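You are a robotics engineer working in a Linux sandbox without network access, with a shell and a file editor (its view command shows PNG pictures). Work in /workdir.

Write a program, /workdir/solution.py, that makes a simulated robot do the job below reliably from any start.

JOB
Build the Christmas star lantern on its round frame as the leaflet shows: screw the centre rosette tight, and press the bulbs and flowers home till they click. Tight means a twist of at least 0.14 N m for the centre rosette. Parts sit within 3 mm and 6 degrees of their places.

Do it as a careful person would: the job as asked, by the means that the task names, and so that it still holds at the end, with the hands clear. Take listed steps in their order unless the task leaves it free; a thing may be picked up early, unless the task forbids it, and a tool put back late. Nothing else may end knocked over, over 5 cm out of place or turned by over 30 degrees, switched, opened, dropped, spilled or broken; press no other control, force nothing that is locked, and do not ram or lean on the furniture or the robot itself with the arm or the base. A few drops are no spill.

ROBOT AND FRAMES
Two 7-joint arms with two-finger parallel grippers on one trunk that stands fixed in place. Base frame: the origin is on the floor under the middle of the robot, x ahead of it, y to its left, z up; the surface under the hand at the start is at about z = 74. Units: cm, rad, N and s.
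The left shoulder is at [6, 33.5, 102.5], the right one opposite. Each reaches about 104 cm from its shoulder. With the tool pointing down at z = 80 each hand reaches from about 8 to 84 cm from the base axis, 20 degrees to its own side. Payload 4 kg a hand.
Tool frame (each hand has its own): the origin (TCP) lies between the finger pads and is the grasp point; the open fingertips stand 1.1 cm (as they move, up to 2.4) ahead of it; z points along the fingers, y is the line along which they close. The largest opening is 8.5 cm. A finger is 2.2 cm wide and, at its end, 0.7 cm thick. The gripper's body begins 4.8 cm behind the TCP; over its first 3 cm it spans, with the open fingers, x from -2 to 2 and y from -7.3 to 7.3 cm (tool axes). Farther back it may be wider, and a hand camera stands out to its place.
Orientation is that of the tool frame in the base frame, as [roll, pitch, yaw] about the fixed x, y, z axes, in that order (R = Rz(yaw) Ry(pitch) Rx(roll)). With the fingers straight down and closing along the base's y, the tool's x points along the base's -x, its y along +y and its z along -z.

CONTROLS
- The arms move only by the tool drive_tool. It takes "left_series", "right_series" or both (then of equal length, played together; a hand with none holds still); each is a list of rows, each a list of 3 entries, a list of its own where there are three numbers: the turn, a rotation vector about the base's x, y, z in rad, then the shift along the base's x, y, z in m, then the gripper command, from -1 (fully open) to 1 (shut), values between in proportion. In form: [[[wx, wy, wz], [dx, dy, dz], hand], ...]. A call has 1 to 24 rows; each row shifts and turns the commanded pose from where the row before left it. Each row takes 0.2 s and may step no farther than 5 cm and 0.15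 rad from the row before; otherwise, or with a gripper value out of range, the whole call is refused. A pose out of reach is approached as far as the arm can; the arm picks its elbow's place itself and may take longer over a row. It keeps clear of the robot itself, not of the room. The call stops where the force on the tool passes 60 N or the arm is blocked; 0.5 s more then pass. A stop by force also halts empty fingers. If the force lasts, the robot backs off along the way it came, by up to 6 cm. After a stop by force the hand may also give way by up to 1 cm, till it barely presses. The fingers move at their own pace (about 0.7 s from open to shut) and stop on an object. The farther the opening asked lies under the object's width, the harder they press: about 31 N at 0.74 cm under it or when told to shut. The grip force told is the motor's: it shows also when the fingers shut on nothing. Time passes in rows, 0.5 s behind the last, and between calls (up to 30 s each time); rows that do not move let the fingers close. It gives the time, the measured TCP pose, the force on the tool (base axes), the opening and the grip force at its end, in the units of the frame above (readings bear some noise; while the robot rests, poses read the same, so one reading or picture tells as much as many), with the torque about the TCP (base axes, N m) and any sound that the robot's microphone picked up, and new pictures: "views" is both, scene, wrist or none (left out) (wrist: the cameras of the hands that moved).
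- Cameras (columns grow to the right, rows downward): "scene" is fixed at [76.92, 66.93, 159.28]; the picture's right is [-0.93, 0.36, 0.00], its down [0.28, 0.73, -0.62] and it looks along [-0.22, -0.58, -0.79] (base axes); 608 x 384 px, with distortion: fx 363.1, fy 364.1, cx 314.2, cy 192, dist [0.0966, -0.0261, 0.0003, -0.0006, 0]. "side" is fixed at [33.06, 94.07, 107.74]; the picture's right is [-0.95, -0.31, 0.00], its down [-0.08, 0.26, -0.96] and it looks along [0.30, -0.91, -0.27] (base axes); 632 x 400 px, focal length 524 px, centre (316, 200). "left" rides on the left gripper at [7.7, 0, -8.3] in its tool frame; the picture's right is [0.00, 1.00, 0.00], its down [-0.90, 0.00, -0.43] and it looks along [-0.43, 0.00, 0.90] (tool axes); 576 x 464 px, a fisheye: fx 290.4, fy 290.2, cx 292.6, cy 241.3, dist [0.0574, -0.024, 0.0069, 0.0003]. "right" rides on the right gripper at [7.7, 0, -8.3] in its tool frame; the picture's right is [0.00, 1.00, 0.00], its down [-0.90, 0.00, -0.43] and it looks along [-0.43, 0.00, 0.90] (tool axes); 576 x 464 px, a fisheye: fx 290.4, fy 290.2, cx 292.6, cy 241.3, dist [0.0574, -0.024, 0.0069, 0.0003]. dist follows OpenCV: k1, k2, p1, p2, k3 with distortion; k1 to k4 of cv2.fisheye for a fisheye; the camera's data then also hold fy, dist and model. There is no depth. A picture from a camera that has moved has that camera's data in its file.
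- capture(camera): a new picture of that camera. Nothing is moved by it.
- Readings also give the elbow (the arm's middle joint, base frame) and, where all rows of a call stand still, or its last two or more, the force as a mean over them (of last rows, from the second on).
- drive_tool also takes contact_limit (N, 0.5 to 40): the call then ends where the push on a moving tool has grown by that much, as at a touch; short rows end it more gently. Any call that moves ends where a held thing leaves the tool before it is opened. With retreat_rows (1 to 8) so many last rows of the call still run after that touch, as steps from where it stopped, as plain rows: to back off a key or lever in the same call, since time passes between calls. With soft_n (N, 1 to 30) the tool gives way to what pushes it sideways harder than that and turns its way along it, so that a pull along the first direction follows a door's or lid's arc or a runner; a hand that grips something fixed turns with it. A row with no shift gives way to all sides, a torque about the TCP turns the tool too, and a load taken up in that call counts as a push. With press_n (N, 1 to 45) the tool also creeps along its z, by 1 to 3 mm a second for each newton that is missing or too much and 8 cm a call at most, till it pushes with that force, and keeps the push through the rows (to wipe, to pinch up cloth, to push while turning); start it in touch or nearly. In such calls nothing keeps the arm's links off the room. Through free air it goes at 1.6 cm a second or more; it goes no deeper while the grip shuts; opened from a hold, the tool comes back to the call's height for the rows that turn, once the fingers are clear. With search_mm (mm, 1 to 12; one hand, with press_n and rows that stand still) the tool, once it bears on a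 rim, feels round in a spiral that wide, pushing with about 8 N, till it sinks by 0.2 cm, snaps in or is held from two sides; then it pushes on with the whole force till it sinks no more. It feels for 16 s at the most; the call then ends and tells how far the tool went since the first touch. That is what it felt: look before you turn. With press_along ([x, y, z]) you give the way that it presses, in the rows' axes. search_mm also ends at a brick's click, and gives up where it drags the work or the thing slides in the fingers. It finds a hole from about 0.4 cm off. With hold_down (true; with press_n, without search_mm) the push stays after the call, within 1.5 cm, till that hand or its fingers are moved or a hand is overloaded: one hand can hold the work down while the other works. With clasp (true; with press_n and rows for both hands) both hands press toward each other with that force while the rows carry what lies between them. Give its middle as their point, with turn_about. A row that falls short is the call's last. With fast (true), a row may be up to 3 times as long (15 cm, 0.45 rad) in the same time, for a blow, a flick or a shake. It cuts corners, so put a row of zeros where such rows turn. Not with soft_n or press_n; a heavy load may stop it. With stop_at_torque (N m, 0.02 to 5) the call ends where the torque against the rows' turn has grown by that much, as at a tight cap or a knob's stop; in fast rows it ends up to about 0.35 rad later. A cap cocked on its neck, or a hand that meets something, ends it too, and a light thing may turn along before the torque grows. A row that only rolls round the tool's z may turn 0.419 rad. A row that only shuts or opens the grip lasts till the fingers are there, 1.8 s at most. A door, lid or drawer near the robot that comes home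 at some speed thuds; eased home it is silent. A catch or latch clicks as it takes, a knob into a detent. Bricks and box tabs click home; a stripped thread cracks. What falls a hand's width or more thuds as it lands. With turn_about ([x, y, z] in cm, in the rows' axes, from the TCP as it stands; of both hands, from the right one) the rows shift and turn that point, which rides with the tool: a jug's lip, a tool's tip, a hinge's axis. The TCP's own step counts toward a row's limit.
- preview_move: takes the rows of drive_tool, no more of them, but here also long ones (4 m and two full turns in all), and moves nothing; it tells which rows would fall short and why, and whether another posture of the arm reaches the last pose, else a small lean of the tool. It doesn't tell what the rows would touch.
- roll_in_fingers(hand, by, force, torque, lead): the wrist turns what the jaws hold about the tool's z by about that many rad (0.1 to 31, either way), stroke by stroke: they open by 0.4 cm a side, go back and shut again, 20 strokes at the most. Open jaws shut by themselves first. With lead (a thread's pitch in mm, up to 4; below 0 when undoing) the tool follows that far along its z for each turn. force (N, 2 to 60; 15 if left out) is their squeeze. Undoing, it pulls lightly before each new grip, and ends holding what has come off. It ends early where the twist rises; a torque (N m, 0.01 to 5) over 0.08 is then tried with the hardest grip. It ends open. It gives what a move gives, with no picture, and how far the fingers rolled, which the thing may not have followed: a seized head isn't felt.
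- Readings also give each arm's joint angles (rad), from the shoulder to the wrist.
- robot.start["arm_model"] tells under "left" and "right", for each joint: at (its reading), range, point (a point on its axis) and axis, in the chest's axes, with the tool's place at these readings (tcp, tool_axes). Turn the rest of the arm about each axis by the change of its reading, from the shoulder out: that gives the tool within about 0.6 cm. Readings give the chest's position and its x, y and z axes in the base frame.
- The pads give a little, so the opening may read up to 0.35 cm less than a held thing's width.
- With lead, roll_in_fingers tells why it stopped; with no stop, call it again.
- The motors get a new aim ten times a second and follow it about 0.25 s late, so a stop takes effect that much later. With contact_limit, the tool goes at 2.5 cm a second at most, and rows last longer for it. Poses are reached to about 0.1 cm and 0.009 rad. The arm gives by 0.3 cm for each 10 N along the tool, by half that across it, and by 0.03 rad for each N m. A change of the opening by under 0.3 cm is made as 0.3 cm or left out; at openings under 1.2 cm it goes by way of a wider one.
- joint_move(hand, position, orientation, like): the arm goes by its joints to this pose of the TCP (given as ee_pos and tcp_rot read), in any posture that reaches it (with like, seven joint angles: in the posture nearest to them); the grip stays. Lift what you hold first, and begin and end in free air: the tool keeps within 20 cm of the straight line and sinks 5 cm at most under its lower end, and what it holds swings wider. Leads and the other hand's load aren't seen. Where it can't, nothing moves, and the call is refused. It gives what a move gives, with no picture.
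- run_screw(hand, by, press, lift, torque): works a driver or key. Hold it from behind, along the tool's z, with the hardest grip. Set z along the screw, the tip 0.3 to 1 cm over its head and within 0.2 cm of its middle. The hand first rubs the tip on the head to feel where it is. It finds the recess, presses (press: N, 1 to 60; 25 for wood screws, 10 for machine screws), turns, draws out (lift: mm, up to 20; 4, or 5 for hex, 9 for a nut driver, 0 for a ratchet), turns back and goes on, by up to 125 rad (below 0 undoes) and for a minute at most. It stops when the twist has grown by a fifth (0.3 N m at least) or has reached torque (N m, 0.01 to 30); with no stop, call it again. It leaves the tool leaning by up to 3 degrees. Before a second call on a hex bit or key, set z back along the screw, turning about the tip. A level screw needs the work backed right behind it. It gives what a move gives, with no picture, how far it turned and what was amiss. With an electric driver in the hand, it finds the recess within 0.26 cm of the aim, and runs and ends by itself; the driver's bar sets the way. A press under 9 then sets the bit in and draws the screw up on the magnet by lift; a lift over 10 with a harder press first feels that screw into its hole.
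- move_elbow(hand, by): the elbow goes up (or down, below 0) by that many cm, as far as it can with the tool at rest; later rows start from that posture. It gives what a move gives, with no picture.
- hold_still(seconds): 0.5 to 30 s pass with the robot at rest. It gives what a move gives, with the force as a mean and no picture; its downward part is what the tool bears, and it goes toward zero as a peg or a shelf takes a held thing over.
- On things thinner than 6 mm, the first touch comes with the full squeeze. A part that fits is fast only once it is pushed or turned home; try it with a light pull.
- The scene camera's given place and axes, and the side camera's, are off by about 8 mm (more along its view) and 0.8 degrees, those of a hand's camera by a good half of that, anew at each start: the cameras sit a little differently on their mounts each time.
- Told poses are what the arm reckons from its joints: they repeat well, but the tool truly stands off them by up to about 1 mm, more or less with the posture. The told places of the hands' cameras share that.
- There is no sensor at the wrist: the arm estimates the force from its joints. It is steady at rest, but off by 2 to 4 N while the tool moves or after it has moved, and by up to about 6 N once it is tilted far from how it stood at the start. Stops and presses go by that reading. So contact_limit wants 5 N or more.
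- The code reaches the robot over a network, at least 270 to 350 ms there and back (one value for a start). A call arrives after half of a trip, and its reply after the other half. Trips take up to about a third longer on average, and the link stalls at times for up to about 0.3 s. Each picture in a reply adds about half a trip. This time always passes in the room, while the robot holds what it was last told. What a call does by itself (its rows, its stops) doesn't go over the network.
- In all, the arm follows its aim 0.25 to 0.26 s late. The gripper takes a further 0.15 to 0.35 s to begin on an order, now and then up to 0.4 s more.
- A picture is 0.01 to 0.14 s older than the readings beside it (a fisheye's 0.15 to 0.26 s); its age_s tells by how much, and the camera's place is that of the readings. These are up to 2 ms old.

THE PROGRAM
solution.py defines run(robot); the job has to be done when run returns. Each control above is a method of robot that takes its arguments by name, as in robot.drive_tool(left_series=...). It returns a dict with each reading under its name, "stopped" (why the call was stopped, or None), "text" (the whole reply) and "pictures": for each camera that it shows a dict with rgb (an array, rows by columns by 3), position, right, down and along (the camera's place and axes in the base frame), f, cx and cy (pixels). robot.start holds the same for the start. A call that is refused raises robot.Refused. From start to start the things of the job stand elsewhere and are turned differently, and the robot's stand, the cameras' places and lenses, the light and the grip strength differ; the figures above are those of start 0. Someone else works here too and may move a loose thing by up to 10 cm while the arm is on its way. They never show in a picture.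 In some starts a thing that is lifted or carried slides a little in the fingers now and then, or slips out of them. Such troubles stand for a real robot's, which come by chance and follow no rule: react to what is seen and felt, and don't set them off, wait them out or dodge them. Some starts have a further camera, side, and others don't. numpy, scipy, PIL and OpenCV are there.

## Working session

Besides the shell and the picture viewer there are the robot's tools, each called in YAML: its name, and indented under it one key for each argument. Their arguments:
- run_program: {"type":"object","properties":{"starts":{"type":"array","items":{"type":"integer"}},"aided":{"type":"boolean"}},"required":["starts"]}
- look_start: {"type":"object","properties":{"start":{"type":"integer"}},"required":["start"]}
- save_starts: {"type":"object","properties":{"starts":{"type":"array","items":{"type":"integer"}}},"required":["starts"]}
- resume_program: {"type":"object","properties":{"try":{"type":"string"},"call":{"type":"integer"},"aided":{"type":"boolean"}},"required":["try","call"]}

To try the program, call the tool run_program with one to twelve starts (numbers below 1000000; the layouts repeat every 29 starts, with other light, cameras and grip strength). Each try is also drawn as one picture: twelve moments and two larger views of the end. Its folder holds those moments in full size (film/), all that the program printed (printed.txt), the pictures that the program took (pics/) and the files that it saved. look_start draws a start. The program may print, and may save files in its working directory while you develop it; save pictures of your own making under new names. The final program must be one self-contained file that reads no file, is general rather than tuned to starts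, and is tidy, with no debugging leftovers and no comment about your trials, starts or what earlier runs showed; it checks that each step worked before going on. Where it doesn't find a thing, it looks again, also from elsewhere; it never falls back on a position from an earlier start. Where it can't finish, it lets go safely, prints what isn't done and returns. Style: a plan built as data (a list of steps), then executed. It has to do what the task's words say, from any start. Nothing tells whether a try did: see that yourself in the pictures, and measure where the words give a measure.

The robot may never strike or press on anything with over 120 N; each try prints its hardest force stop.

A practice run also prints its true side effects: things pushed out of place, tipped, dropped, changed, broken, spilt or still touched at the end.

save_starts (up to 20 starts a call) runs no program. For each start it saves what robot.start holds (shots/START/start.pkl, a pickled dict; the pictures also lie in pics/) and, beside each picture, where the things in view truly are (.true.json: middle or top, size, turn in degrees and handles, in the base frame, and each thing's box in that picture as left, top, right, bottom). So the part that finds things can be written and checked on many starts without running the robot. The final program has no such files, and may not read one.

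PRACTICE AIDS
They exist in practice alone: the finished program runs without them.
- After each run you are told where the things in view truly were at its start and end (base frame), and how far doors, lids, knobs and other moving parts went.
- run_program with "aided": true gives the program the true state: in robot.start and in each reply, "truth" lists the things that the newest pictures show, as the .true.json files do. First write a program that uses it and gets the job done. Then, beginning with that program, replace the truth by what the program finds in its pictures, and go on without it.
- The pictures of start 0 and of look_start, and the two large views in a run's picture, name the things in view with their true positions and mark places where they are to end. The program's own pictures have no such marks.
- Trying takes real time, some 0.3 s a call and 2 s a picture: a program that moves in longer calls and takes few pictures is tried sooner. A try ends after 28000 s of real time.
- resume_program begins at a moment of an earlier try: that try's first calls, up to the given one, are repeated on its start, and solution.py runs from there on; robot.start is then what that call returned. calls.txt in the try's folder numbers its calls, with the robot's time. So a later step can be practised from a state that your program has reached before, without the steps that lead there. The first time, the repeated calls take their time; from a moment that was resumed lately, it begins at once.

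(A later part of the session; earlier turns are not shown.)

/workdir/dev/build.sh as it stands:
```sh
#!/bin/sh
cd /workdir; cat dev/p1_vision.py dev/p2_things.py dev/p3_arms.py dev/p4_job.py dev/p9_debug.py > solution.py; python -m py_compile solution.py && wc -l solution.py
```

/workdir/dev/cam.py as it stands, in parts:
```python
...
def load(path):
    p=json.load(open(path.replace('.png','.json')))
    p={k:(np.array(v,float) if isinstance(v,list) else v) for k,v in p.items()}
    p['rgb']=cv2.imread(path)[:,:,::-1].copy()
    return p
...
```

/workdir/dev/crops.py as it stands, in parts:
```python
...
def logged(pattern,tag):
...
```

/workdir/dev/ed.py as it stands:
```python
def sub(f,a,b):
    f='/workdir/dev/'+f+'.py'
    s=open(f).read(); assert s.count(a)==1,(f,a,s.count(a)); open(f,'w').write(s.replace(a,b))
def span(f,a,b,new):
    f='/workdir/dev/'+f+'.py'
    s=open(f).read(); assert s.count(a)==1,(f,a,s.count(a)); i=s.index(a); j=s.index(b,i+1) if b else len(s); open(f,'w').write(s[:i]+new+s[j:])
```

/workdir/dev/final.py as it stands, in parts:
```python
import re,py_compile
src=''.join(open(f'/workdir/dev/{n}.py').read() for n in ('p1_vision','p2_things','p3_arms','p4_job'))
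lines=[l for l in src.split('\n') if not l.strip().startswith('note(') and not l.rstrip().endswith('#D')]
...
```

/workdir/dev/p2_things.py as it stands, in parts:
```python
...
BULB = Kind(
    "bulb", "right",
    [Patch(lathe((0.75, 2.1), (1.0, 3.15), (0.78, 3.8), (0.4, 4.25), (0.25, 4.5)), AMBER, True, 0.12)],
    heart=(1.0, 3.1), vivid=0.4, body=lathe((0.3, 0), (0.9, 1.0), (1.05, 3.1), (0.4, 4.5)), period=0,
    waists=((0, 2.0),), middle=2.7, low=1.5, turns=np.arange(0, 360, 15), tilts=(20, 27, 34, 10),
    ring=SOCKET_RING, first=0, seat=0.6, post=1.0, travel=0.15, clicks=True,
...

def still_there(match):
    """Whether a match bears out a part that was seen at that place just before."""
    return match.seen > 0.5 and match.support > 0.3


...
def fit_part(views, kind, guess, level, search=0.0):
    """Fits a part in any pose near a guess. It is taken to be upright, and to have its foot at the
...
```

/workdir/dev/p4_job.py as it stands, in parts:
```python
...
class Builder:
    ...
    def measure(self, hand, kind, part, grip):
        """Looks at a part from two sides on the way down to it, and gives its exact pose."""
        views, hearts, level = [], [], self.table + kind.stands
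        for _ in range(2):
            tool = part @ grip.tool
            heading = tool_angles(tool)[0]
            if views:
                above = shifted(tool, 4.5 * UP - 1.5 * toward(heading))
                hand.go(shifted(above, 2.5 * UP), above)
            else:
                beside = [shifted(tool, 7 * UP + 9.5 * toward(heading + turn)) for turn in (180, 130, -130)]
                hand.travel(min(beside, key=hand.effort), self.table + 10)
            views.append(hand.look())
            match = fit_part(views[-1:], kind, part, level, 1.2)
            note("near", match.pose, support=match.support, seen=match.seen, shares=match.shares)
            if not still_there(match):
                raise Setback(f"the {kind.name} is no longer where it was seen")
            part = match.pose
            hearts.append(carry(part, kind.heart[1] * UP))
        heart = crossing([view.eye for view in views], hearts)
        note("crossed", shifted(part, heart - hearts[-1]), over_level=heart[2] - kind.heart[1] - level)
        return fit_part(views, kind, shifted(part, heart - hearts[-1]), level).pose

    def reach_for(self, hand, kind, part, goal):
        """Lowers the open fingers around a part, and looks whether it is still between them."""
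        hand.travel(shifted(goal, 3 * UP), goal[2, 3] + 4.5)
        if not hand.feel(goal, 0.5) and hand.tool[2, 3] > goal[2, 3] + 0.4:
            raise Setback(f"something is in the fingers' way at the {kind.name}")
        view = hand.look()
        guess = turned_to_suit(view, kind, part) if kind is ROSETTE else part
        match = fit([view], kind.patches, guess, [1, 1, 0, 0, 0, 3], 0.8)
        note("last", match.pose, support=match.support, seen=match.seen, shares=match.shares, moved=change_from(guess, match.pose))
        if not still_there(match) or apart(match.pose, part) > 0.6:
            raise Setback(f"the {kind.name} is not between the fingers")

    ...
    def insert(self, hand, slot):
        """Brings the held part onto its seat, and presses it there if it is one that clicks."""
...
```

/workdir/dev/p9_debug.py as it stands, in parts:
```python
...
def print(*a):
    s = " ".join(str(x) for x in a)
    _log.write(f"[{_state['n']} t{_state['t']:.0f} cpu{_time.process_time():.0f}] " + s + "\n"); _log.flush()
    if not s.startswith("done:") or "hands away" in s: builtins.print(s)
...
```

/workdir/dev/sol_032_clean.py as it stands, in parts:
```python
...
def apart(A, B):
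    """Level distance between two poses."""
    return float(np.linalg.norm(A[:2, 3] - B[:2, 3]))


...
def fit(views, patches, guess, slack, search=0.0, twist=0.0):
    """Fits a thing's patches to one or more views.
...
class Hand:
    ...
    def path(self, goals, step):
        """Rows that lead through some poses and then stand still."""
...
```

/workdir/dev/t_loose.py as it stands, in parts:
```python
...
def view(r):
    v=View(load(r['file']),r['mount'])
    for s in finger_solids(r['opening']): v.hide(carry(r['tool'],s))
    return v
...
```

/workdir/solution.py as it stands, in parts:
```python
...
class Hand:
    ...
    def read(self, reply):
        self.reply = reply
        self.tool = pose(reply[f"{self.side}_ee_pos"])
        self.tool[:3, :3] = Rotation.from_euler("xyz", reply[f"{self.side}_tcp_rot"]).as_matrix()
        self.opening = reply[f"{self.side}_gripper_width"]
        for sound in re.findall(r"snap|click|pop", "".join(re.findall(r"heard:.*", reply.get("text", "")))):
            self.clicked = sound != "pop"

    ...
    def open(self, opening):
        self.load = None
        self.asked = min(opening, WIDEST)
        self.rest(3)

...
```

```bash
cd /workdir && python - <<'E'
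import sys; sys.path.insert(0,'dev')
from ed import *
sub('p2_things','''def still_there(match):
    """Whether a match bears out a part that was seen at that place just before."""
    return match.seen > 0.5 and match.support > 0.3
''','''def still_there(kind, match):
    """Whether a match bears out a part that was seen at that place just before. A bulb has only its
    outline to show, which fades in the hand's shadow."""
    return match.seen > 0.5 and match.support > (0.15 if kind is BULB else 0.3)
''')
sub('p4_job','if not still_there(match):','if not still_there(kind, match):')
sub('p4_job','if not still_there(match) or','if not still_there(kind, match) or')
E
grep -n "still_there" dev/p*.py; cat dev/final.py; cat dev/t_last.py | head -40
```

```text
dev/p2_things.py:131:def still_there(kind, match):
dev/p4_job.py:271:            if not still_there(kind, match):
dev/p4_job.py:288:        if not still_there(kind, match) or apart(match.pose, part) > 0.6:
import re,py_compile
src=''.join(open(f'/workdir/dev/{n}.py').read() for n in ('p1_vision','p2_things','p3_arms','p4_job'))
lines=[l for l in src.split('\n') if not l.strip().startswith('note(') and not l.rstrip().endswith('#D')]
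out='\n'.join(lines).rstrip()+'\n'
assert 'note(' not in out and '_fmt' not in out
open('/workdir/solution.py','w').write(out); py_compile.compile('/workdir/solution.py',doraise=True)
print(len(lines),'lines; longest',max(map(len,lines)),'; over 120:',sum(len(l)>120 for l in lines))
import sys; sys.path.insert(0,'dev')
from crops import *
from collections import defaultdict
S=defaultdict(list)
for r,k,T,s in logged('026*','last'):
    m=fit([view(r)], k.patches, T, [1, 1, 0, 0, 0, 3], 0.8); S[k.name].append((m.support,m.seen,apart(m.pose,T)))
for k,x in S.items(): x=np.array(x); print(k,len(x),x.min(0).round(2),np.percentile(x,5,axis=0).round(2),x.max(0).round(2))
```

```bash
cd /workdir && cat dev/crops.py | head -40; sh dev/build.sh >/dev/null; cat > /tmp/t_abs.py <<'E'
import sys; sys.path.insert(0,'dev')
from crops import *
from collections import defaultdict
seen=defaultdict(list); out=[]
for r,k,T,s in logged('039*','near'):
    if k is not BULB: continue
    v=view(r)
    for A in seen[r['run']]:
        if 3<apart(A,T)<6:
            m=fit_part([v],k,A,A[2,3],1.2); m2=fit([v],k.patches,A,[1,1,0,0,0,3],0.8)
            out.append((m.support,m.seen,m2.support,apart(m2.pose,A))); break
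    if all(apart(A,T)>1 for A in seen[r['run']]): seen[r['run']].append(T)
out=np.array(out); out=out[out[:,1]>0.5]; print(len(out)); print(np.percentile(out,[0,25,50,75,90,100],axis=0).round(2))
E
python /tmp/t_abs.py
```

```text
import sys; sys.path.insert(0,'dev')
from t_loose import *
from PIL import Image
import re
# crops.py TAG RUN:N ...   (pose read from the log line with that tag)
def crop(v,kind,T,label,size=3.5,px=300):
    c=v.project(carry(T,[0,0,kind.heart[1]])); s=v.focal[0]/np.linalg.norm(carry(T,[0,0,kind.heart[1]])-v.eye)*size
    Z=px/2/s; M=np.array([[Z,0,px/2-Z*c[0]],[0,Z,px/2-Z*c[1]]])
    im=cv2.warpAffine(np.asarray(v.picture['rgb']),M,(px,px),flags=cv2.INTER_CUBIC)
    for p in kind.patches:
        for q in v.project(v.outline(p.moved(T))[0]): cv2.circle(im,tuple(np.rint(M@np.r_[q,1]).astype(int)),1,(0,0,255),-1)
    cv2.putText(im,label,(5,20),0,0.6,(255,255,255),2)
    return im
def logged(pattern,tag):
    for d in sorted(glob.glob('/workdir/runs/'+pattern)):
        R={r['n']:r for r in records(d.split('/')[-1])}
        for l in open(d+'/log.txt'):
            m=re.match(r'  \[(\d+)\] '+tag+r' \[(.*?)\] y(\S+) l(\S+) .*support=(\S+).*shares=\[(.*?)\]',l)
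            if m:
                n=len(m.group(6).split()); r=R[int(m.group(1))]
                kind={1:BULB,4:POINT}.get(n) or (FLOWER if ('centre rosette',0) in r['fitted'] and not(tag=='sits' and r['n']<200) else ROSETTE)
                yield r,kind,pose([float(x) for x in m.group(2).split()],float(m.group(3))),float(m.group(5))
def sheet(tiles,n=6):
    while len(tiles)%n: tiles.append(tiles[0]*0)
    Image.fromarray(np.vstack([np.hstack(tiles[i:i+n]) for i in range(0,len(tiles),n)])).save('dev/m1.png')
if __name__=='__main__':
    L=[x for x in logged(sys.argv[1],sys.argv[2]) if x[1].name.endswith(sys.argv[3])]
    L=L[::max(1,len(L)//18)][:18]
    sheet([crop(view(r),k,T,f"{r['run'][9:]} {r['n']} {s}",8 if k is POINT else 3.5) for r,k,T,s in L])
97
[[0.08 0.77 0.08 0.02]
 [0.2  1.   0.19 0.51]
 [0.24 1.   0.23 0.66]
 [0.26 1.   0.28 0.78]
 [0.33 1.   0.31 0.83]
 [0.98 1.   0.98 1.  ]]
```

```bash
cd /workdir && python - <<'E'
import sys; sys.path.insert(0,'dev')
from ed import *
sub('p2_things','''def still_there(kind, match):
    """Whether a match bears out a part that was seen at that place just before. A bulb has only its
    outline to show, which fades in the hand's shadow."""
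    return match.seen > 0.5 and match.support > (0.15 if kind is BULB else 0.3)
''','''def still_there(match, least):
    """Whether a match bears out a part that was seen at that place just before."""
    return match.seen > 0.5 and match.support > least
''')
sub('p4_job','if not still_there(kind, match):','if not still_there(match, 0.35):')
sub('p4_job','''        if not still_there(kind, match) or apart''','''        least = 0.15 if kind is BULB else 0.3  # a bulb's outline fades in the hand's shadow
        if not still_there(match, least) or apart''')
E
python dev/final.py && python -m pyflakes solution.py; grep -n -i -E "trial|start[ s]|run [0-9]|debug|earlier|todo" solution.py; grep -n "open(\|import " solution.py
```

```text
1301 lines; longest 120 ; over 120: 0
679:                there = tool_pose(start + share * shift, *(angles + share * turn))
6:import re
7:from collections import Counter
8:from contextlib import suppress
9:from dataclasses import dataclass, replace
10:from functools import lru_cache
12:import cv2
13:import numpy as np
14:from scipy import ndimage
15:from scipy.optimize import least_squares
16:from scipy.spatial import ConvexHull
17:from scipy.spatial.transform import Rotation
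750:    def open(self, opening):
1091:        hand.open(hand.load.opening)
1177:        hand.open(WIDEST)
1205:            hand.open(WIDEST)
1234:                hand.open(opening)
1258:                hand.open(hand.load.opening)
1260:                hand.open(hand.opening + SPARES[0])
python3.13: No module named pyflakes
```

```bash
cd /workdir && python - <<'E'
import ast,collections
src=open('solution.py').read(); t=ast.parse(src)
names=collections.Counter()
for n in ast.walk(t):
    if isinstance(n,ast.Name) and isinstance(n.ctx,ast.Load): names[n.id]+=1
    if isinstance(n,ast.Attribute) and isinstance(n.ctx,ast.Load): names[n.attr]+=1
for n in ast.walk(t):
    if isinstance(n,(ast.FunctionDef,ast.ClassDef)) and not names[n.name] and not n.name.startswith('__'): print('unused def',n.name)
    if isinstance(n,ast.Name) and isinstance(n.ctx,ast.Store) and not names[n.id]: print('unused name',n.id,n.lineno)
    if isinstance(n,(ast.Import,ast.ImportFrom)):
        for a in n.names:
            if not names[a.asname or a.name]: print('unused import',a.name)
    if isinstance(n,ast.FunctionDef):
        loads={x.id for x in ast.walk(n) if isinstance(x,ast.Name) and isinstance(x.ctx,ast.Load)}
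        for x in ast.walk(n):
            if isinstance(x,ast.Name) and isinstance(x.ctx,ast.Store) and x.id not in loads and x.id!='_': print('unused local',n.name,x.id)
        for a in n.args.args:
            if a.arg not in loads and a.arg!='self': print('unused arg',n.name,a.arg)
E
cp solution.py dev/sol_final_candidate.py
```

```text
unused name _ 287
unused name _ 428
unused name _ 481
unused name _ 1013
unused name _ 1227
unused name _ 1266
unused name _ 623
unused name _ 1167
unused name _ 209
unused name _ 210
unused name _ 211
unused name _ 1233
unused name _ 1299
```

run_program:
  starts: [5000,5001,5002,5003,5004,5005,5006,5007,5008,5009,5010,5011]

```text
start 5000: the program ran to its end; ended at 916 s after 477 calls; force stops 0; side effects: none; picture: runs/040_start5000/film.png
truly, at the start (base frame, cm): round lantern frame middle [65.2, 9.0, 76.1], turned -90.0 degrees; star point middle [59.7, 50.8, 75.4], turned -97.0 degrees; star point middle [59.1, 42.4, 75.4], turned -94.0 degrees; star point middle [58.4, 34.0, 75.4], turned -91.0 degrees; star point middle [73.1, 45.7, 75.4], turned 83.0 degrees; star point middle [72.4, 37.1, 75.4], turned 86.0 degrees; lantern bulb middle [73.3, -11.8, 77.0], turned -88.0 degrees; shell flower middle [54.3, -13.5, 75.5], turned -88.0 degrees; lantern bulb middle [73.5, -16.3, 77.0], turned -88.0 degrees; shell flower middle [54.6, -21.5, 75.5], turned -88.0 degrees; lantern bulb middle [73.6, -20.8, 77.0], turned -88.0 degrees; shell flower middle [55.0, -29.5, 75.5], turned -88.0 degrees; lantern bulb middle [73.8, -25.3, 77.0], turned -88.0 degrees; shell flower middle [63.8, -13.1, 75.5], turned -88.0 degrees; lantern bulb middle [74.0, -29.8, 77.0], turned -88.0 degrees; shell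 flower middle [64.1, -21.1, 75.5], turned -88.0 degrees
truly, at the end (base frame, cm): round lantern frame middle [65.2, 9.0, 76.1], turned -90.0 degrees; star point middle [66.6, 1.7, 76.2], turned -162.0 degrees; star point middle [66.7, 16.3, 76.2], turned -18.0 degrees; star point middle [72.0, 8.9, 76.2], turned -90.0 degrees; star point middle [58.0, 4.4, 76.2], turned 126.0 degrees; star point middle [58.0, 13.6, 76.2], turned 53.0 degrees; lantern bulb middle [66.3, 2.7, 78.2], turned -70.0 degrees; shell flower middle [53.5, 9.0, 76.3], turned -45.0 degrees; lantern bulb middle [58.9, 5.1, 78.2], turned -67.0 degrees; shell flower middle [60.9, -1.3, 76.3], turned -90.0 degrees; lantern bulb middle [59.0, 12.9, 78.2], turned -65.0 degrees; shell flower middle [73.0, 2.6, 76.3], turned -45.0 degrees; lantern bulb middle [66.3, 15.3, 78.2], turned -46.0 degrees; shell flower middle [73.0, 15.3, 76.3], turned -45.0 degrees; lantern bulb middle [70.9, 9.0, 78.2], turned -58.0 degrees; shell flower middle [61.0, 19.3, 76.3], turned -46.0 degrees
done: set the left camera
done: set the right camera
done: lay star point 1
done: lay star point 2
done: lay star point 3
done: lay star point 4
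done: lay star point 5
done: check the star
done: set the rosette on its stud
done: screw the rosette tight
done: press flower 1 home
done: press flower 2 home
done: press flower 3 home
done: press flower 4 home
done: press flower 5 home
done: press bulb 1 home
done: press bulb 2 home
done: press bulb 3 home
done: press bulb 4 home
done: press bulb 5 home
done: check the lantern
done: take the hands away

start 5001: the program ran to its end; ended at 981 s after 509 calls; force stops 0; side effects: none; picture: runs/040_start5001/film.png
truly, at the start (base frame, cm): round lantern frame middle [60.3, 10.7, 76.1], turned -87.0 degrees; star point middle [52.6, 49.4, 75.4], turned -91.0 degrees; star point middle [52.9, 41.0, 75.4], turned -88.0 degrees; star point middle [53.2, 32.5, 75.4], turned -85.0 degrees; star point middle [66.4, 45.8, 75.4], turned 89.0 degrees; star point middle [66.7, 37.2, 75.4], turned 92.0 degrees; lantern bulb middle [70.7, -11.2, 77.0], turned -87.0 degrees; shell flower middle [51.8, -13.1, 75.5], turned -87.0 degrees; lantern bulb middle [70.9, -15.7, 77.0], turned -87.0 degrees; shell flower middle [52.2, -21.1, 75.5], turned -87.0 degrees; lantern bulb middle [71.1, -20.2, 77.0], turned -87.0 degrees; shell flower middle [52.6, -29.1, 75.5], turned -87.0 degrees; lantern bulb middle [71.4, -24.7, 77.0], turned -87.0 degrees; shell flower middle [61.3, -12.7, 75.5], turned -87.0 degrees; lantern bulb middle [71.6, -29.2, 77.0], turned -87.0 degrees; shell flower middle [61.7, -20.7, 75.5], turned -87.0 degrees
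truly, at the end (base frame, cm): round lantern frame middle [51.6, 12.2, 76.1], turned -87.0 degrees; star point middle [53.5, 5.0, 76.2], turned -159.0 degrees; star point middle [58.4, 12.6, 76.2], turned -87.0 degrees; star point middle [44.6, 7.4, 76.2], turned 128.0 degrees; star point middle [44.1, 16.4, 76.2], turned 57.0 degrees; star point middle [52.7, 19.7, 76.2], turned -15.0 degrees; lantern bulb middle [53.0, 6.0, 78.2], turned -67.0 degrees; shell flower middle [39.9, 11.7, 76.3], turned -87.0 degrees; lantern bulb middle [45.5, 8.1, 78.2], turned -49.0 degrees; shell flower middle [47.9, 1.8, 76.3], turned -87.0 degrees; lantern bulb middle [45.1, 15.8, 78.2], turned -45.0 degrees; shell flower middle [59.7, 6.3, 76.3], turned -87.0 degrees; lantern bulb middle [52.4, 18.6, 78.2], turned -58.0 degrees; shell flower middle [46.8, 22.3, 76.3], turned -43.0 degrees; lantern bulb middle [57.3, 12.5, 78.2], turned -39.0 degrees; shell flower middle [59.1, 19.0, 76.3], turned -42.0 degrees
set the left camera: the frame was not seen well enough
done: set the left camera
done: set the right camera
done: lay star point 1
done: lay star point 2
lay star point 3: the star point slipped from the fingers
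done: lay star point 3
done: lay star point 4
done: lay star point 5
done: check the star
done: set the rosette on its stud
done: screw the rosette tight
done: press flower 1 home
done: press flower 2 home
done: press flower 3 home
done: press flower 4 home
done: press flower 5 home
done: press bulb 1 home
done: press bulb 2 home
done: press bulb 3 home
done: press bulb 4 home
done: press bulb 5 home
done: check the lantern
done: take the hands away

start 5002: the program ran to its end; ended at 929 s after 479 calls; force stops 0; side effects: none; picture: runs/040_start5002/film.png
truly, at the start (base frame, cm): round lantern frame middle [59.7, 10.7, 76.1], turned -86.0 degrees; star point middle [52.6, 50.6, 75.4], turned -94.0 degrees; star point middle [52.4, 42.1, 75.4], turned -91.0 degrees; star point middle [52.2, 33.7, 75.4], turned -88.0 degrees; star point middle [66.2, 46.1, 75.4], turned 86.0 degrees; star point middle [66.0, 37.5, 75.4], turned 89.0 degrees; lantern bulb middle [68.8, -11.2, 77.0], turned -84.0 degrees; shell flower middle [50.0, -14.3, 75.5], turned -84.0 degrees; lantern bulb middle [69.3, -15.6, 77.0], turned -84.0 degrees; shell flower middle [50.9, -22.2, 75.5], turned -84.0 degrees; lantern bulb middle [69.8, -20.1, 77.0], turned -84.0 degrees; shell flower middle [51.8, -30.2, 75.5], turned -84.0 degrees; lantern bulb middle [70.3, -24.6, 77.0], turned -84.0 degrees; shell flower middle [59.5, -13.2, 75.5], turned -84.0 degrees; lantern bulb middle [70.8, -29.0, 77.0], turned -84.0 degrees; shell flower middle [60.4, -21.2, 75.5], turned -84.0 degrees
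truly, at the end (base frame, cm): round lantern frame middle [59.7, 10.7, 76.1], turned -86.0 degrees; star point middle [61.6, 3.5, 76.2], turned -158.0 degrees; star point middle [52.8, 5.7, 76.2], turned 129.0 degrees; star point middle [66.5, 11.1, 76.2], turned -86.0 degrees; star point middle [52.2, 14.8, 76.2], turned 58.0 degrees; star point middle [60.6, 18.1, 76.2], turned -15.0 degrees; lantern bulb middle [61.2, 4.5, 78.2], turned -63.0 degrees; shell flower middle [48.0, 9.9, 76.3], turned -86.0 degrees; lantern bulb middle [53.7, 6.4, 78.2], turned -60.0 degrees; shell flower middle [56.1, 0.2, 76.3], turned -86.0 degrees; lantern bulb middle [53.2, 14.2, 78.2], turned -58.0 degrees; shell flower middle [67.9, 4.8, 76.3], turned 4.0 degrees; lantern bulb middle [60.4, 17.0, 78.2], turned -53.0 degrees; shell flower middle [67.1, 17.5, 76.3], turned -42.0 degrees; lantern bulb middle [65.3, 11.0, 78.2], turned -49.0 degrees; shell flower middle [54.8, 20.7, 76.3], turned -42.0 degrees
done: set the left camera
done: set the right camera
lay star point 1: the star point is no longer where it was seen
done: lay star point 1
done: lay star point 2
done: lay star point 3
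done: lay star point 4
done: lay star point 5
done: check the star
done: set the rosette on its stud
done: screw the rosette tight
done: press flower 1 home
done: press flower 2 home
done: press flower 3 home
done: press flower 4 home
done: press flower 5 home
done: press bulb 1 home
done: press bulb 2 home
done: press bulb 3 home
done: press bulb 4 home
done: press bulb 5 home
done: check the lantern
done: take the hands away

start 5003: the program ran to its end; ended at 931 s after 507 calls; force stops 0; side effects: none; picture: runs/040_start5003/film.png
truly, at the start (base frame, cm): round lantern frame middle [70.8, 5.5, 76.1], turned -90.0 degrees; star point middle [63.9, 45.4, 75.4], turned -90.0 degrees; star point middle [64.3, 37.0, 75.4], turned -87.0 degrees; star point middle [64.7, 28.6, 75.4], turned -84.0 degrees; star point middle [77.8, 42.0, 75.4], turned 90.0 degrees; star point middle [78.2, 33.4, 75.4], turned 93.0 degrees; lantern bulb middle [79.3, -18.3, 77.0], turned -97.0 degrees; shell flower middle [60.4, -17.1, 75.5], turned -97.0 degrees; lantern bulb middle [78.8, -22.7, 77.0], turned -97.0 degrees; shell flower middle [59.4, -25.1, 75.5], turned -97.0 degrees; lantern bulb middle [78.3, -27.2, 77.0], turned -97.0 degrees; shell flower middle [58.5, -33.0, 75.5], turned -97.0 degrees; lantern bulb middle [77.8, -31.7, 77.0], turned -97.0 degrees; shell flower middle [69.8, -18.2, 75.5], turned -97.0 degrees; lantern bulb middle [77.3, -36.2, 77.0], turned -97.0 degrees; shell flower middle [68.9, -26.1, 75.5], turned -97.0 degrees
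truly, at the end (base frame, cm): round lantern frame middle [70.7, 5.4, 76.1], turned -90.0 degrees; star point middle [72.2, -1.9, 76.2], turned -162.0 degrees; star point middle [77.5, 5.5, 76.2], turned -88.0 degrees; star point middle [72.1, 12.8, 76.2], turned -17.0 degrees; star point middle [63.5, 0.8, 76.2], turned 126.0 degrees; star point middle [63.5, 9.9, 76.2], turned 54.0 degrees; lantern bulb middle [71.8, -0.8, 78.2], turned -79.0 degrees; shell flower middle [59.0, 5.4, 76.3], turned -89.0 degrees; lantern bulb middle [64.5, 1.5, 78.2], turned -76.0 degrees; shell flower middle [66.5, -4.8, 76.3], turned -45.0 degrees; lantern bulb middle [64.4, 9.3, 78.2], turned -60.0 degrees; shell flower middle [78.5, -0.9, 76.3], turned -44.0 degrees; lantern bulb middle [76.4, 5.5, 78.2], turned -67.0 degrees; shell flower middle [78.5, 11.8, 76.3], turned -90.0 degrees; lantern bulb middle [71.8, 11.7, 78.2], turned -72.0 degrees; shell flower middle [66.4, 15.7, 76.3], turned -45.0 degrees
done: set the left camera
done: set the right camera
done: lay star point 1
lay star point 2: the star point slipped from the fingers
done: lay star point 2
done: lay star point 3
done: lay star point 4
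lay star point 5: the star point is not between the fingers
done: lay star point 5
done: check the star
done: set the rosette on its stud
done: screw the rosette tight
done: press flower 1 home
done: press flower 2 home
done: press flower 3 home
done: press flower 4 home
done: press flower 5 home
done: press bulb 1 home
done: press bulb 2 home
done: press bulb 3 home
done: press bulb 4 home
done: press bulb 5 home
done: check the lantern
done: take the hands away

start 5004: the program ran to its end; ended at 903 s after 473 calls; force stops 0; side effects: none; picture: runs/040_start5004/film.png
truly, at the start (base frame, cm): round lantern frame middle [64.5, -0.3, 76.1], turned -87.0 degrees; star point middle [57.9, 41.4, 75.4], turned -86.0 degrees; star point middle [58.9, 33.0, 75.4], turned -83.0 degrees; star point middle [60.0, 24.6, 75.4], turned -80.0 degrees; star point middle [72.0, 39.0, 75.4], turned 94.0 degrees; star point middle [73.1, 30.4, 75.4], turned 97.0 degrees; lantern bulb middle [74.9, -23.9, 77.0], turned -89.0 degrees; shell flower middle [55.9, -25.3, 75.5], turned -89.0 degrees; lantern bulb middle [75.0, -28.4, 77.0], turned -89.0 degrees; shell flower middle [56.1, -33.3, 75.5], turned -89.0 degrees; lantern bulb middle [75.1, -32.9, 77.0], turned -89.0 degrees; shell flower middle [56.3, -41.3, 75.5], turned -89.0 degrees; lantern bulb middle [75.2, -37.4, 77.0], turned -89.0 degrees; shell flower middle [65.4, -25.1, 75.5], turned -89.0 degrees; lantern bulb middle [75.3, -41.9, 77.0], turned -89.0 degrees; shell flower middle [65.6, -33.1, 75.5], turned -89.0 degrees
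truly, at the end (base frame, cm): round lantern frame middle [64.4, -0.3, 76.1], turned -87.0 degrees; star point middle [71.2, 0.0, 76.2], turned -87.0 degrees; star point middle [57.5, -5.2, 76.2], turned 129.0 degrees; star point middle [66.2, -7.6, 76.2], turned -159.0 degrees; star point middle [65.5, 7.1, 76.2], turned -15.0 degrees; star point middle [57.0, 3.9, 76.2], turned 56.0 degrees; lantern bulb middle [65.8, -6.6, 78.2], turned -81.0 degrees; shell flower middle [52.7, -0.9, 76.3], turned -42.0 degrees; lantern bulb middle [58.0, 3.2, 78.2], turned -46.0 degrees; shell flower middle [72.5, -6.3, 76.3], turned -87.0 degrees; lantern bulb middle [70.1, -0.1, 78.2], turned -55.0 degrees; shell flower middle [60.6, -10.8, 76.3], turned -87.0 degrees; lantern bulb middle [65.2, 6.0, 78.2], turned -58.0 degrees; shell flower middle [59.6, 9.7, 76.3], turned -42.0 degrees; lantern bulb middle [58.3, -4.5, 78.2], turned -64.0 degrees; shell flower middle [71.9, 6.4, 76.3], turned -43.0 degrees
done: set the left camera
done: set the right camera
done: lay star point 1
done: lay star point 2
done: lay star point 3
done: lay star point 4
done: lay star point 5
done: check the star
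done: set the rosette on its stud
done: screw the rosette tight
done: press flower 1 home
done: press flower 2 home
done: press flower 3 home
done: press flower 4 home
done: press flower 5 home
done: press bulb 1 home
done: press bulb 2 home
done: press bulb 3 home
done: press bulb 4 home
done: press bulb 5 home
done: check the lantern
done: take the hands away

start 5005: the program ran to its end; ended at 918 s after 494 calls; force stops 0; side effects: none; picture: runs/040_start5005/film.png
truly, at the start (base frame, cm): round lantern frame middle [64.6, -5.3, 76.1], turned -91.0 degrees; star point middle [57.3, 34.8, 75.4], turned -92.0 degrees; star point middle [57.4, 26.3, 75.4], turned -89.0 degrees; star point middle [57.5, 17.9, 75.4], turned -86.0 degrees; star point middle [71.0, 30.9, 75.4], turned 88.0 degrees; star point middle [71.1, 22.2, 75.4], turned 91.0 degrees; lantern bulb middle [74.5, -28.2, 77.0], turned -91.0 degrees; shell flower middle [55.5, -29.1, 75.5], turned -91.0 degrees; lantern bulb middle [74.5, -32.7, 77.0], turned -91.0 degrees; shell flower middle [55.4, -37.1, 75.5], turned -91.0 degrees; lantern bulb middle [74.4, -37.2, 77.0], turned -91.0 degrees; shell flower middle [55.4, -45.1, 75.5], turned -91.0 degrees; lantern bulb middle [74.4, -41.7, 77.0], turned -91.0 degrees; shell flower middle [65.0, -29.1, 75.5], turned -91.0 degrees; lantern bulb middle [74.3, -46.2, 77.0], turned -91.0 degrees; shell flower middle [64.9, -37.1, 75.5], turned -91.0 degrees
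truly, at the end (base frame, cm): round lantern frame middle [59.6, -4.6, 76.1], turned -91.0 degrees; star point middle [66.4, -4.8, 76.2], turned -91.0 degrees; star point middle [52.4, -9.0, 76.2], turned 125.0 degrees; star point middle [61.0, -12.0, 76.2], turned -164.0 degrees; star point middle [61.3, 2.8, 76.2], turned -19.0 degrees; star point middle [52.6, 0.1, 76.2], turned 53.0 degrees; lantern bulb middle [60.9, 1.6, 78.2], turned -64.0 degrees; shell flower middle [55.2, -14.8, 76.3], turned -91.0 degrees; lantern bulb middle [53.4, -0.6, 78.2], turned -53.0 degrees; shell flower middle [67.3, -11.1, 76.3], turned -91.0 degrees; lantern bulb middle [53.3, -8.4, 78.2], turned -68.0 degrees; shell flower middle [47.9, -4.4, 76.3], turned -46.0 degrees; lantern bulb middle [60.6, -10.9, 78.2], turned -74.0 degrees; shell flower middle [55.6, 5.7, 76.3], turned -46.0 degrees; lantern bulb middle [65.3, -4.7, 78.2], turned -47.0 degrees; shell flower middle [67.6, 1.6, 76.3], turned -46.0 degrees
set the left camera: the frame was not seen well enough
done: set the left camera
done: set the right camera
done: lay star point 1
done: lay star point 2
done: lay star point 3
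done: lay star point 4
done: lay star point 5
done: check the star
done: set the rosette on its stud
done: screw the rosette tight
done: press flower 1 home
done: press flower 2 home
done: press flower 3 home
done: press flower 4 home
done: press flower 5 home
done: press bulb 1 home
done: press bulb 2 home
done: press bulb 3 home
done: press bulb 4 home
done: press bulb 5 home
done: check the lantern
done: take the hands away

start 5006: the program ran to its end; ended at 921 s after 473 calls; force stops 0; side effects: none; picture: runs/040_start5006/film.png
truly, at the start (base frame, cm): round lantern frame middle [65.4, 10.4, 76.1], turned -87.0 degrees; star point middle [60.3, 50.1, 75.4], turned -94.0 degrees; star point middle [60.2, 41.7, 75.4], turned -91.0 degrees; star point middle [60.0, 33.2, 75.4], turned -88.0 degrees; star point middle [73.9, 45.8, 75.4], turned 86.0 degrees; star point middle [73.8, 37.1, 75.4], turned 89.0 degrees; lantern bulb middle [72.9, -11.6, 77.0], turned -88.0 degrees; shell flower middle [54.0, -13.2, 75.5], turned -88.0 degrees; lantern bulb middle [73.1, -16.1, 77.0], turned -88.0 degrees; shell flower middle [54.2, -21.2, 75.5], turned -88.0 degrees; lantern bulb middle [73.2, -20.6, 77.0], turned -88.0 degrees; shell flower middle [54.5, -29.2, 75.5], turned -88.0 degrees; lantern bulb middle [73.4, -25.1, 77.0], turned -88.0 degrees; shell flower middle [63.5, -12.9, 75.5], turned -88.0 degrees; lantern bulb middle [73.5, -29.6, 77.0], turned -88.0 degrees; shell flower middle [63.7, -20.9, 75.5], turned -88.0 degrees
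truly, at the end (base frame, cm): round lantern frame middle [65.4, 10.3, 76.1], turned -87.0 degrees; star point middle [67.3, 3.1, 76.2], turned -159.0 degrees; star point middle [66.5, 17.7, 76.2], turned -15.0 degrees; star point middle [72.2, 10.7, 76.2], turned -87.0 degrees; star point middle [58.5, 5.4, 76.2], turned 129.0 degrees; star point middle [58.0, 14.5, 76.2], turned 57.0 degrees; lantern bulb middle [66.8, 4.1, 78.2], turned -68.0 degrees; shell flower middle [53.7, 9.7, 76.3], turned -42.0 degrees; lantern bulb middle [59.4, 6.1, 78.2], turned -64.0 degrees; shell flower middle [61.7, -0.1, 76.3], turned -87.0 degrees; lantern bulb middle [59.0, 13.9, 78.2], turned -61.0 degrees; shell flower middle [73.5, 4.4, 76.3], turned -42.0 degrees; lantern bulb middle [66.2, 16.7, 78.2], turned -43.0 degrees; shell flower middle [72.9, 17.1, 76.3], turned -42.0 degrees; lantern bulb middle [71.1, 10.6, 78.2], turned -56.0 degrees; shell flower middle [60.6, 20.4, 76.3], turned -42.0 degrees
done: set the left camera
done: set the right camera
done: lay star point 1
done: lay star point 2
done: lay star point 3
done: lay star point 4
done: lay star point 5
done: check the star
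done: set the rosette on its stud
done: screw the rosette tight
done: press flower 1 home
done: press flower 2 home
done: press flower 3 home
done: press flower 4 home
done: press flower 5 home
done: press bulb 1 home
done: press bulb 2 home
done: press bulb 3 home
done: press bulb 4 home
done: press bulb 5 home
done: check the lantern
done: take the hands away

start 5007: the program ran to its end; ended at 879 s after 474 calls; force stops 0; side effects: none; picture: runs/040_start5007/film.png
truly, at the start (base frame, cm): round lantern frame middle [64.8, 15.3, 76.1], turned -88.0 degrees; star point middle [59.0, 56.1, 75.4], turned -98.0 degrees; star point middle [58.3, 47.7, 75.4], turned -95.0 degrees; star point middle [57.4, 39.3, 75.4], turned -92.0 degrees; star point middle [72.3, 50.7, 75.4], turned 82.0 degrees; star point middle [71.5, 42.1, 75.4], turned 85.0 degrees; lantern bulb middle [75.3, -7.3, 77.0], turned -91.0 degrees; shell flower middle [56.3, -7.9, 75.5], turned -91.0 degrees; lantern bulb middle [75.2, -11.8, 77.0], turned -91.0 degrees; shell flower middle [56.1, -15.9, 75.5], turned -91.0 degrees; lantern bulb middle [75.1, -16.3, 77.0], turned -91.0 degrees; shell flower middle [56.0, -23.9, 75.5], turned -91.0 degrees; lantern bulb middle [75.1, -20.8, 77.0], turned -91.0 degrees; shell flower middle [65.8, -8.1, 75.5], turned -91.0 degrees; lantern bulb middle [75.0, -25.3, 77.0], turned -91.0 degrees; shell flower middle [65.6, -16.1, 75.5], turned -91.0 degrees
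truly, at the end (base frame, cm): round lantern frame middle [64.7, 15.3, 76.1], turned -88.0 degrees; star point middle [66.4, 8.0, 76.2], turned -160.0 degrees; star point middle [65.9, 22.7, 76.2], turned -16.0 degrees; star point middle [71.6, 15.5, 76.2], turned -88.0 degrees; star point middle [57.7, 10.5, 76.2], turned 128.0 degrees; star point middle [57.4, 19.6, 76.2], turned 56.0 degrees; lantern bulb middle [66.0, 9.0, 78.2], turned -71.0 degrees; shell flower middle [53.0, 14.9, 76.3], turned -88.0 degrees; lantern bulb middle [58.6, 11.2, 78.2], turned -68.0 degrees; shell flower middle [60.8, 4.9, 76.3], turned -43.0 degrees; lantern bulb middle [58.3, 19.0, 78.2], turned -65.0 degrees; shell flower middle [72.7, 9.2, 76.3], turned -44.0 degrees; lantern bulb middle [65.6, 21.6, 78.2], turned -62.0 degrees; shell flower middle [72.3, 21.9, 76.3], turned -43.0 degrees; lantern bulb middle [70.4, 15.4, 78.2], turned -60.0 degrees; shell flower middle [60.2, 25.4, 76.3], turned -43.0 degrees
done: set the left camera
done: set the right camera
done: lay star point 1
done: lay star point 2
done: lay star point 3
done: lay star point 4
done: lay star point 5
done: check the star
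done: set the rosette on its stud
done: screw the rosette tight
done: press flower 1 home
done: press flower 2 home
done: press flower 3 home
done: press flower 4 home
done: press flower 5 home
done: press bulb 1 home
done: press bulb 2 home
done: press bulb 3 home
done: press bulb 4 home
done: press bulb 5 home
done: check the lantern
done: take the hands away

start 5008: the program ran to its end; ended at 915 s after 479 calls; force stops 0; side effects: none; picture: runs/040_start5008/film.png
truly, at the start (base frame, cm): round lantern frame middle [65.4, 6.3, 76.1], turned -91.0 degrees; star point middle [59.3, 47.2, 75.4], turned -98.0 degrees; star point middle [58.6, 38.7, 75.4], turned -95.0 degrees; star point middle [57.9, 30.3, 75.4], turned -92.0 degrees; star point middle [72.6, 42.0, 75.4], turned 82.0 degrees; star point middle [71.9, 33.4, 75.4], turned 85.0 degrees; lantern bulb middle [72.3, -17.5, 77.0], turned -91.0 degrees; shell flower middle [53.3, -18.2, 75.5], turned -91.0 degrees; lantern bulb middle [72.2, -22.0, 77.0], turned -91.0 degrees; shell flower middle [53.2, -26.2, 75.5], turned -91.0 degrees; lantern bulb middle [72.2, -26.5, 77.0], turned -91.0 degrees; shell flower middle [53.1, -34.2, 75.5], turned -91.0 degrees; lantern bulb middle [72.1, -31.0, 77.0], turned -91.0 degrees; shell flower middle [62.8, -18.3, 75.5], turned -91.0 degrees; lantern bulb middle [72.0, -35.5, 77.0], turned -91.0 degrees; shell flower middle [62.7, -26.3, 75.5], turned -91.0 degrees
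truly, at the end (base frame, cm): round lantern frame middle [65.3, 6.3, 76.1], turned -91.0 degrees; star point middle [66.8, -1.0, 76.2], turned -163.0 degrees; star point middle [66.9, 13.7, 76.2], turned -19.0 degrees; star point middle [72.2, 6.3, 76.2], turned -91.0 degrees; star point middle [58.1, 1.9, 76.2], turned 126.0 degrees; star point middle [58.3, 11.0, 76.2], turned 53.0 degrees; lantern bulb middle [66.4, 0.1, 78.2], turned -73.0 degrees; shell flower middle [73.1, -0.1, 76.3], turned -90.0 degrees; lantern bulb middle [59.0, 2.6, 78.2], turned -70.0 degrees; shell flower middle [53.6, 6.5, 76.3], turned -91.0 degrees; lantern bulb middle [59.1, 10.3, 78.2], turned -53.0 degrees; shell flower middle [60.9, -3.9, 76.3], turned -1.0 degrees; lantern bulb middle [66.6, 12.6, 78.2], turned -50.0 degrees; shell flower middle [73.3, 12.6, 76.3], turned -90.0 degrees; lantern bulb middle [71.0, 6.3, 78.2], turned -62.0 degrees; shell flower middle [61.2, 16.7, 76.3], turned -45.0 degrees
done: set the left camera
done: set the right camera
done: lay star point 1
done: lay star point 2
done: lay star point 3
done: lay star point 4
done: lay star point 5
done: check the star
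done: set the rosette on its stud
done: screw the rosette tight
done: press flower 1 home
done: press flower 2 home
done: press flower 3 home
done: press flower 4 home
done: press flower 5 home
done: press bulb 1 home
done: press bulb 2 home
done: press bulb 3 home
done: press bulb 4 home
done: press bulb 5 home
done: check the lantern
done: take the hands away

start 5009: the program ran to its end; ended at 863 s after 467 calls; force stops 0; side effects: none; picture: runs/040_start5009/film.png
truly, at the start (base frame, cm): round lantern frame middle [59.5, -5.6, 76.1], turned -90.0 degrees; star point middle [52.6, 33.2, 75.4], turned -91.0 degrees; star point middle [52.8, 24.8, 75.4], turned -88.0 degrees; star point middle [53.1, 16.4, 75.4], turned -85.0 degrees; star point middle [66.4, 29.6, 75.4], turned 89.0 degrees; star point middle [66.6, 20.9, 75.4], turned 92.0 degrees; lantern bulb middle [71.6, -30.0, 77.0], turned -98.0 degrees; shell flower middle [52.7, -28.2, 75.5], turned -98.0 degrees; lantern bulb middle [71.0, -34.4, 77.0], turned -98.0 degrees; shell flower middle [51.5, -36.1, 75.5], turned -98.0 degrees; lantern bulb middle [70.3, -38.9, 77.0], turned -98.0 degrees; shell flower middle [50.4, -44.0, 75.5], turned -98.0 degrees; lantern bulb middle [69.7, -43.3, 77.0], turned -98.0 degrees; shell flower middle [62.1, -29.6, 75.5], turned -98.0 degrees; lantern bulb middle [69.0, -47.8, 77.0], turned -98.0 degrees; shell flower middle [60.9, -37.5, 75.5], turned -98.0 degrees
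truly, at the end (base frame, cm): round lantern frame middle [59.4, -5.6, 76.1], turned -90.0 degrees; star point middle [52.2, -10.2, 76.2], turned 126.0 degrees; star point middle [66.3, -5.6, 76.2], turned -90.0 degrees; star point middle [60.9, -13.0, 76.2], turned -162.0 degrees; star point middle [61.0, 1.7, 76.2], turned -18.0 degrees; star point middle [52.3, -1.1, 76.2], turned 54.0 degrees; lantern bulb middle [53.2, -1.7, 78.2], turned -60.0 degrees; shell flower middle [47.7, -5.6, 76.3], turned -90.0 degrees; lantern bulb middle [60.6, 0.7, 78.2], turned -56.0 degrees; shell flower middle [67.3, -12.0, 76.3], turned -135.0 degrees; lantern bulb middle [60.6, -11.9, 78.2], turned -80.0 degrees; shell flower middle [55.2, -15.9, 76.3], turned -45.0 degrees; lantern bulb middle [53.2, -9.5, 78.2], turned -61.0 degrees; shell flower middle [67.3, 0.7, 76.3], turned -45.0 degrees; lantern bulb middle [65.1, -5.6, 78.2], turned -52.0 degrees; shell flower middle [55.2, 4.7, 76.3], turned -45.0 degrees
done: set the left camera
done: set the right camera
done: lay star point 1
done: lay star point 2
done: lay star point 3
done: lay star point 4
done: lay star point 5
done: check the star
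done: set the rosette on its stud
done: screw the rosette tight
done: press flower 1 home
done: press flower 2 home
done: press flower 3 home
done: press flower 4 home
done: press flower 5 home
done: press bulb 1 home
done: press bulb 2 home
done: press bulb 3 home
done: press bulb 4 home
done: press bulb 5 home
done: check the lantern
done: take the hands away

start 5010: the program ran to its end; ended at 918 s after 483 calls; force stops 0; side effects: none; picture: runs/040_start5010/film.png
truly, at the start (base frame, cm): round lantern frame middle [65.5, 5.5, 76.1], turned -90.0 degrees; star point middle [59.8, 45.6, 75.4], turned -95.0 degrees; star point middle [59.5, 37.2, 75.4], turned -92.0 degrees; star point middle [59.2, 28.7, 75.4], turned -89.0 degrees; star point middle [73.3, 41.0, 75.4], turned 85.0 degrees; star point middle [73.0, 32.3, 75.4], turned 88.0 degrees; lantern bulb middle [75.7, -20.0, 77.0], turned -95.0 degrees; shell flower middle [56.7, -19.2, 75.5], turned -95.0 degrees; lantern bulb middle [75.3, -24.5, 77.0], turned -95.0 degrees; shell flower middle [55.9, -27.1, 75.5], turned -95.0 degrees; lantern bulb middle [74.8, -28.9, 77.0], turned -95.0 degrees; shell flower middle [55.1, -35.1, 75.5], turned -95.0 degrees; lantern bulb middle [74.4, -33.4, 77.0], turned -95.0 degrees; shell flower middle [66.1, -20.1, 75.5], turned -95.0 degrees; lantern bulb middle [74.0, -37.9, 77.0], turned -95.0 degrees; shell flower middle [65.4, -28.0, 75.5], turned -95.0 degrees
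truly, at the end (base frame, cm): round lantern frame middle [65.5, 5.6, 76.1], turned -90.0 degrees; star point middle [67.0, -1.8, 76.2], turned -162.0 degrees; star point middle [72.4, 5.6, 76.2], turned -90.0 degrees; star point middle [58.4, 1.0, 76.2], turned 126.0 degrees; star point middle [58.3, 10.1, 76.2], turned 54.0 degrees; star point middle [66.9, 13.0, 76.2], turned -18.0 degrees; lantern bulb middle [66.6, -0.7, 78.2], turned -76.0 degrees; shell flower middle [53.8, 5.6, 76.3], turned -45.0 degrees; lantern bulb middle [59.3, 1.7, 78.2], turned -60.0 degrees; shell flower middle [61.3, -4.7, 76.3], turned -90.0 degrees; lantern bulb middle [59.3, 9.4, 78.2], turned -57.0 degrees; shell flower middle [73.3, -0.8, 76.3], turned -45.0 degrees; lantern bulb middle [71.2, 5.6, 78.2], turned -66.0 degrees; shell flower middle [73.3, 11.9, 76.3], turned -45.0 degrees; lantern bulb middle [66.6, 11.9, 78.2], turned -54.0 degrees; shell flower middle [61.3, 15.8, 76.3], turned -45.0 degrees
done: set the left camera
done: set the right camera
done: lay star point 1
done: lay star point 2
lay star point 3: the star point is no longer where it was seen
done: lay star point 3
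done: lay star point 4
done: lay star point 5
done: check the star
done: set the rosette on its stud
done: screw the rosette tight
done: press flower 1 home
done: press flower 2 home
done: press flower 3 home
done: press flower 4 home
done: press flower 5 home
done: press bulb 1 home
done: press bulb 2 home
done: press bulb 3 home
done: press bulb 4 home
done: press bulb 5 home
done: check the lantern
done: take the hands away

start 5011: the program ran to its end; ended at 872 s after 482 calls; force stops 0; side effects: none; picture: runs/040_start5011/film.png
truly, at the start (base frame, cm): round lantern frame middle [65.0, 15.1, 76.1], turned -91.0 degrees; star point middle [58.1, 56.4, 75.4], turned -87.0 degrees; star point middle [59.0, 48.0, 75.4], turned -84.0 degrees; star point middle [59.9, 39.7, 75.4], turned -81.0 degrees; star point middle [72.2, 53.8, 75.4], turned 93.0 degrees; star point middle [73.1, 45.2, 75.4], turned 96.0 degrees; lantern bulb middle [76.1, -8.2, 77.0], turned -92.0 degrees; shell flower middle [57.0, -8.6, 75.5], turned -92.0 degrees; lantern bulb middle [75.9, -12.7, 77.0], turned -92.0 degrees; shell flower middle [56.8, -16.6, 75.5], turned -92.0 degrees; lantern bulb middle [75.8, -17.2, 77.0], turned -92.0 degrees; shell flower middle [56.5, -24.6, 75.5], turned -92.0 degrees; lantern bulb middle [75.6, -21.7, 77.0], turned -92.0 degrees; shell flower middle [66.5, -8.9, 75.5], turned -92.0 degrees; lantern bulb middle [75.5, -26.2, 77.0], turned -92.0 degrees; shell flower middle [66.3, -16.9, 75.5], turned -92.0 degrees
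truly, at the end (base frame, cm): round lantern frame middle [65.0, 15.1, 76.1], turned -91.0 degrees; star point middle [66.2, 7.7, 76.2], turned -164.0 degrees; star point middle [66.6, 22.3, 76.2], turned -19.0 degrees; star point middle [71.8, 14.9, 76.2], turned -92.0 degrees; star point middle [57.7, 10.7, 76.2], turned 125.0 degrees; star point middle [57.9, 19.8, 76.2], turned 52.0 degrees; lantern bulb middle [65.9, 8.8, 78.2], turned -75.0 degrees; shell flower middle [53.3, 15.4, 76.3], turned -91.0 degrees; lantern bulb middle [58.6, 11.3, 78.2], turned -71.0 degrees; shell flower middle [60.4, 4.9, 76.3], turned -47.0 degrees; lantern bulb middle [58.8, 19.1, 78.2], turned -54.0 degrees; shell flower middle [72.6, 8.5, 76.3], turned -46.0 degrees; lantern bulb middle [66.3, 21.3, 78.2], turned -66.0 degrees; shell flower middle [73.0, 21.2, 76.3], turned -46.0 degrees; lantern bulb middle [70.6, 14.9, 78.2], turned -48.0 degrees; shell flower middle [61.0, 25.4, 76.3], turned -47.0 degrees
done: set the left camera
done: set the right camera
done: lay star point 1
done: lay star point 2
lay star point 3: the star point is no longer where it was seen
done: lay star point 3
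done: lay star point 4
done: lay star point 5
done: check the star
done: set the rosette on its stud
done: screw the rosette tight
done: press flower 1 home
done: press flower 2 home
done: press flower 3 home
done: press flower 4 home
done: press flower 5 home
done: press bulb 1 home
done: press bulb 2 home
done: press bulb 3 home
done: press bulb 4 home
done: press bulb 5 home
done: check the lantern
done: take the hands away
```

```bash
cd /workdir && cat runs/040_start5001/printed.txt | head -5 | cut -c1-200; ls runs/040_start5001; head -20 runs/040_start5001/calls.txt | cut -c1-200; python - <<'E'
import pickle
m=pickle.load(open('/workdir/runs/040_start5001/meta.pkl','rb')) if __import__('os').path.exists('/workdir/runs/040_start5001/meta.pkl') else None
print(type(m))
E
cmp solution.py runs/040_start5001/solution.py && echo same
```

```text
set the left camera: the frame was not seen well enough
done: set the left camera
done: set the right camera
done: lay star point 1
done: lay star point 2
calls.txt
film
film.png
pics
printed.txt
solution.py
1 7.9 s joint_move
2 16.0 s joint_move
3 16.4 s capture
4 20.4 s joint_move
5 20.8 s capture
6 23.5 s joint_move
7 23.9 s capture
8 31.5 s joint_move
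9 31.8 s capture
10 34.5 s joint_move
11 34.9 s capture
12 36.5 s drive_tool
13 41.5 s joint_move
14 41.8 s capture
15 46.5 s joint_move
16 46.9 s capture
17 49.5 s joint_move
18 49.9 s capture
19 57.8 s joint_move
20 58.2 s capture
<class 'NoneType'>
same
```

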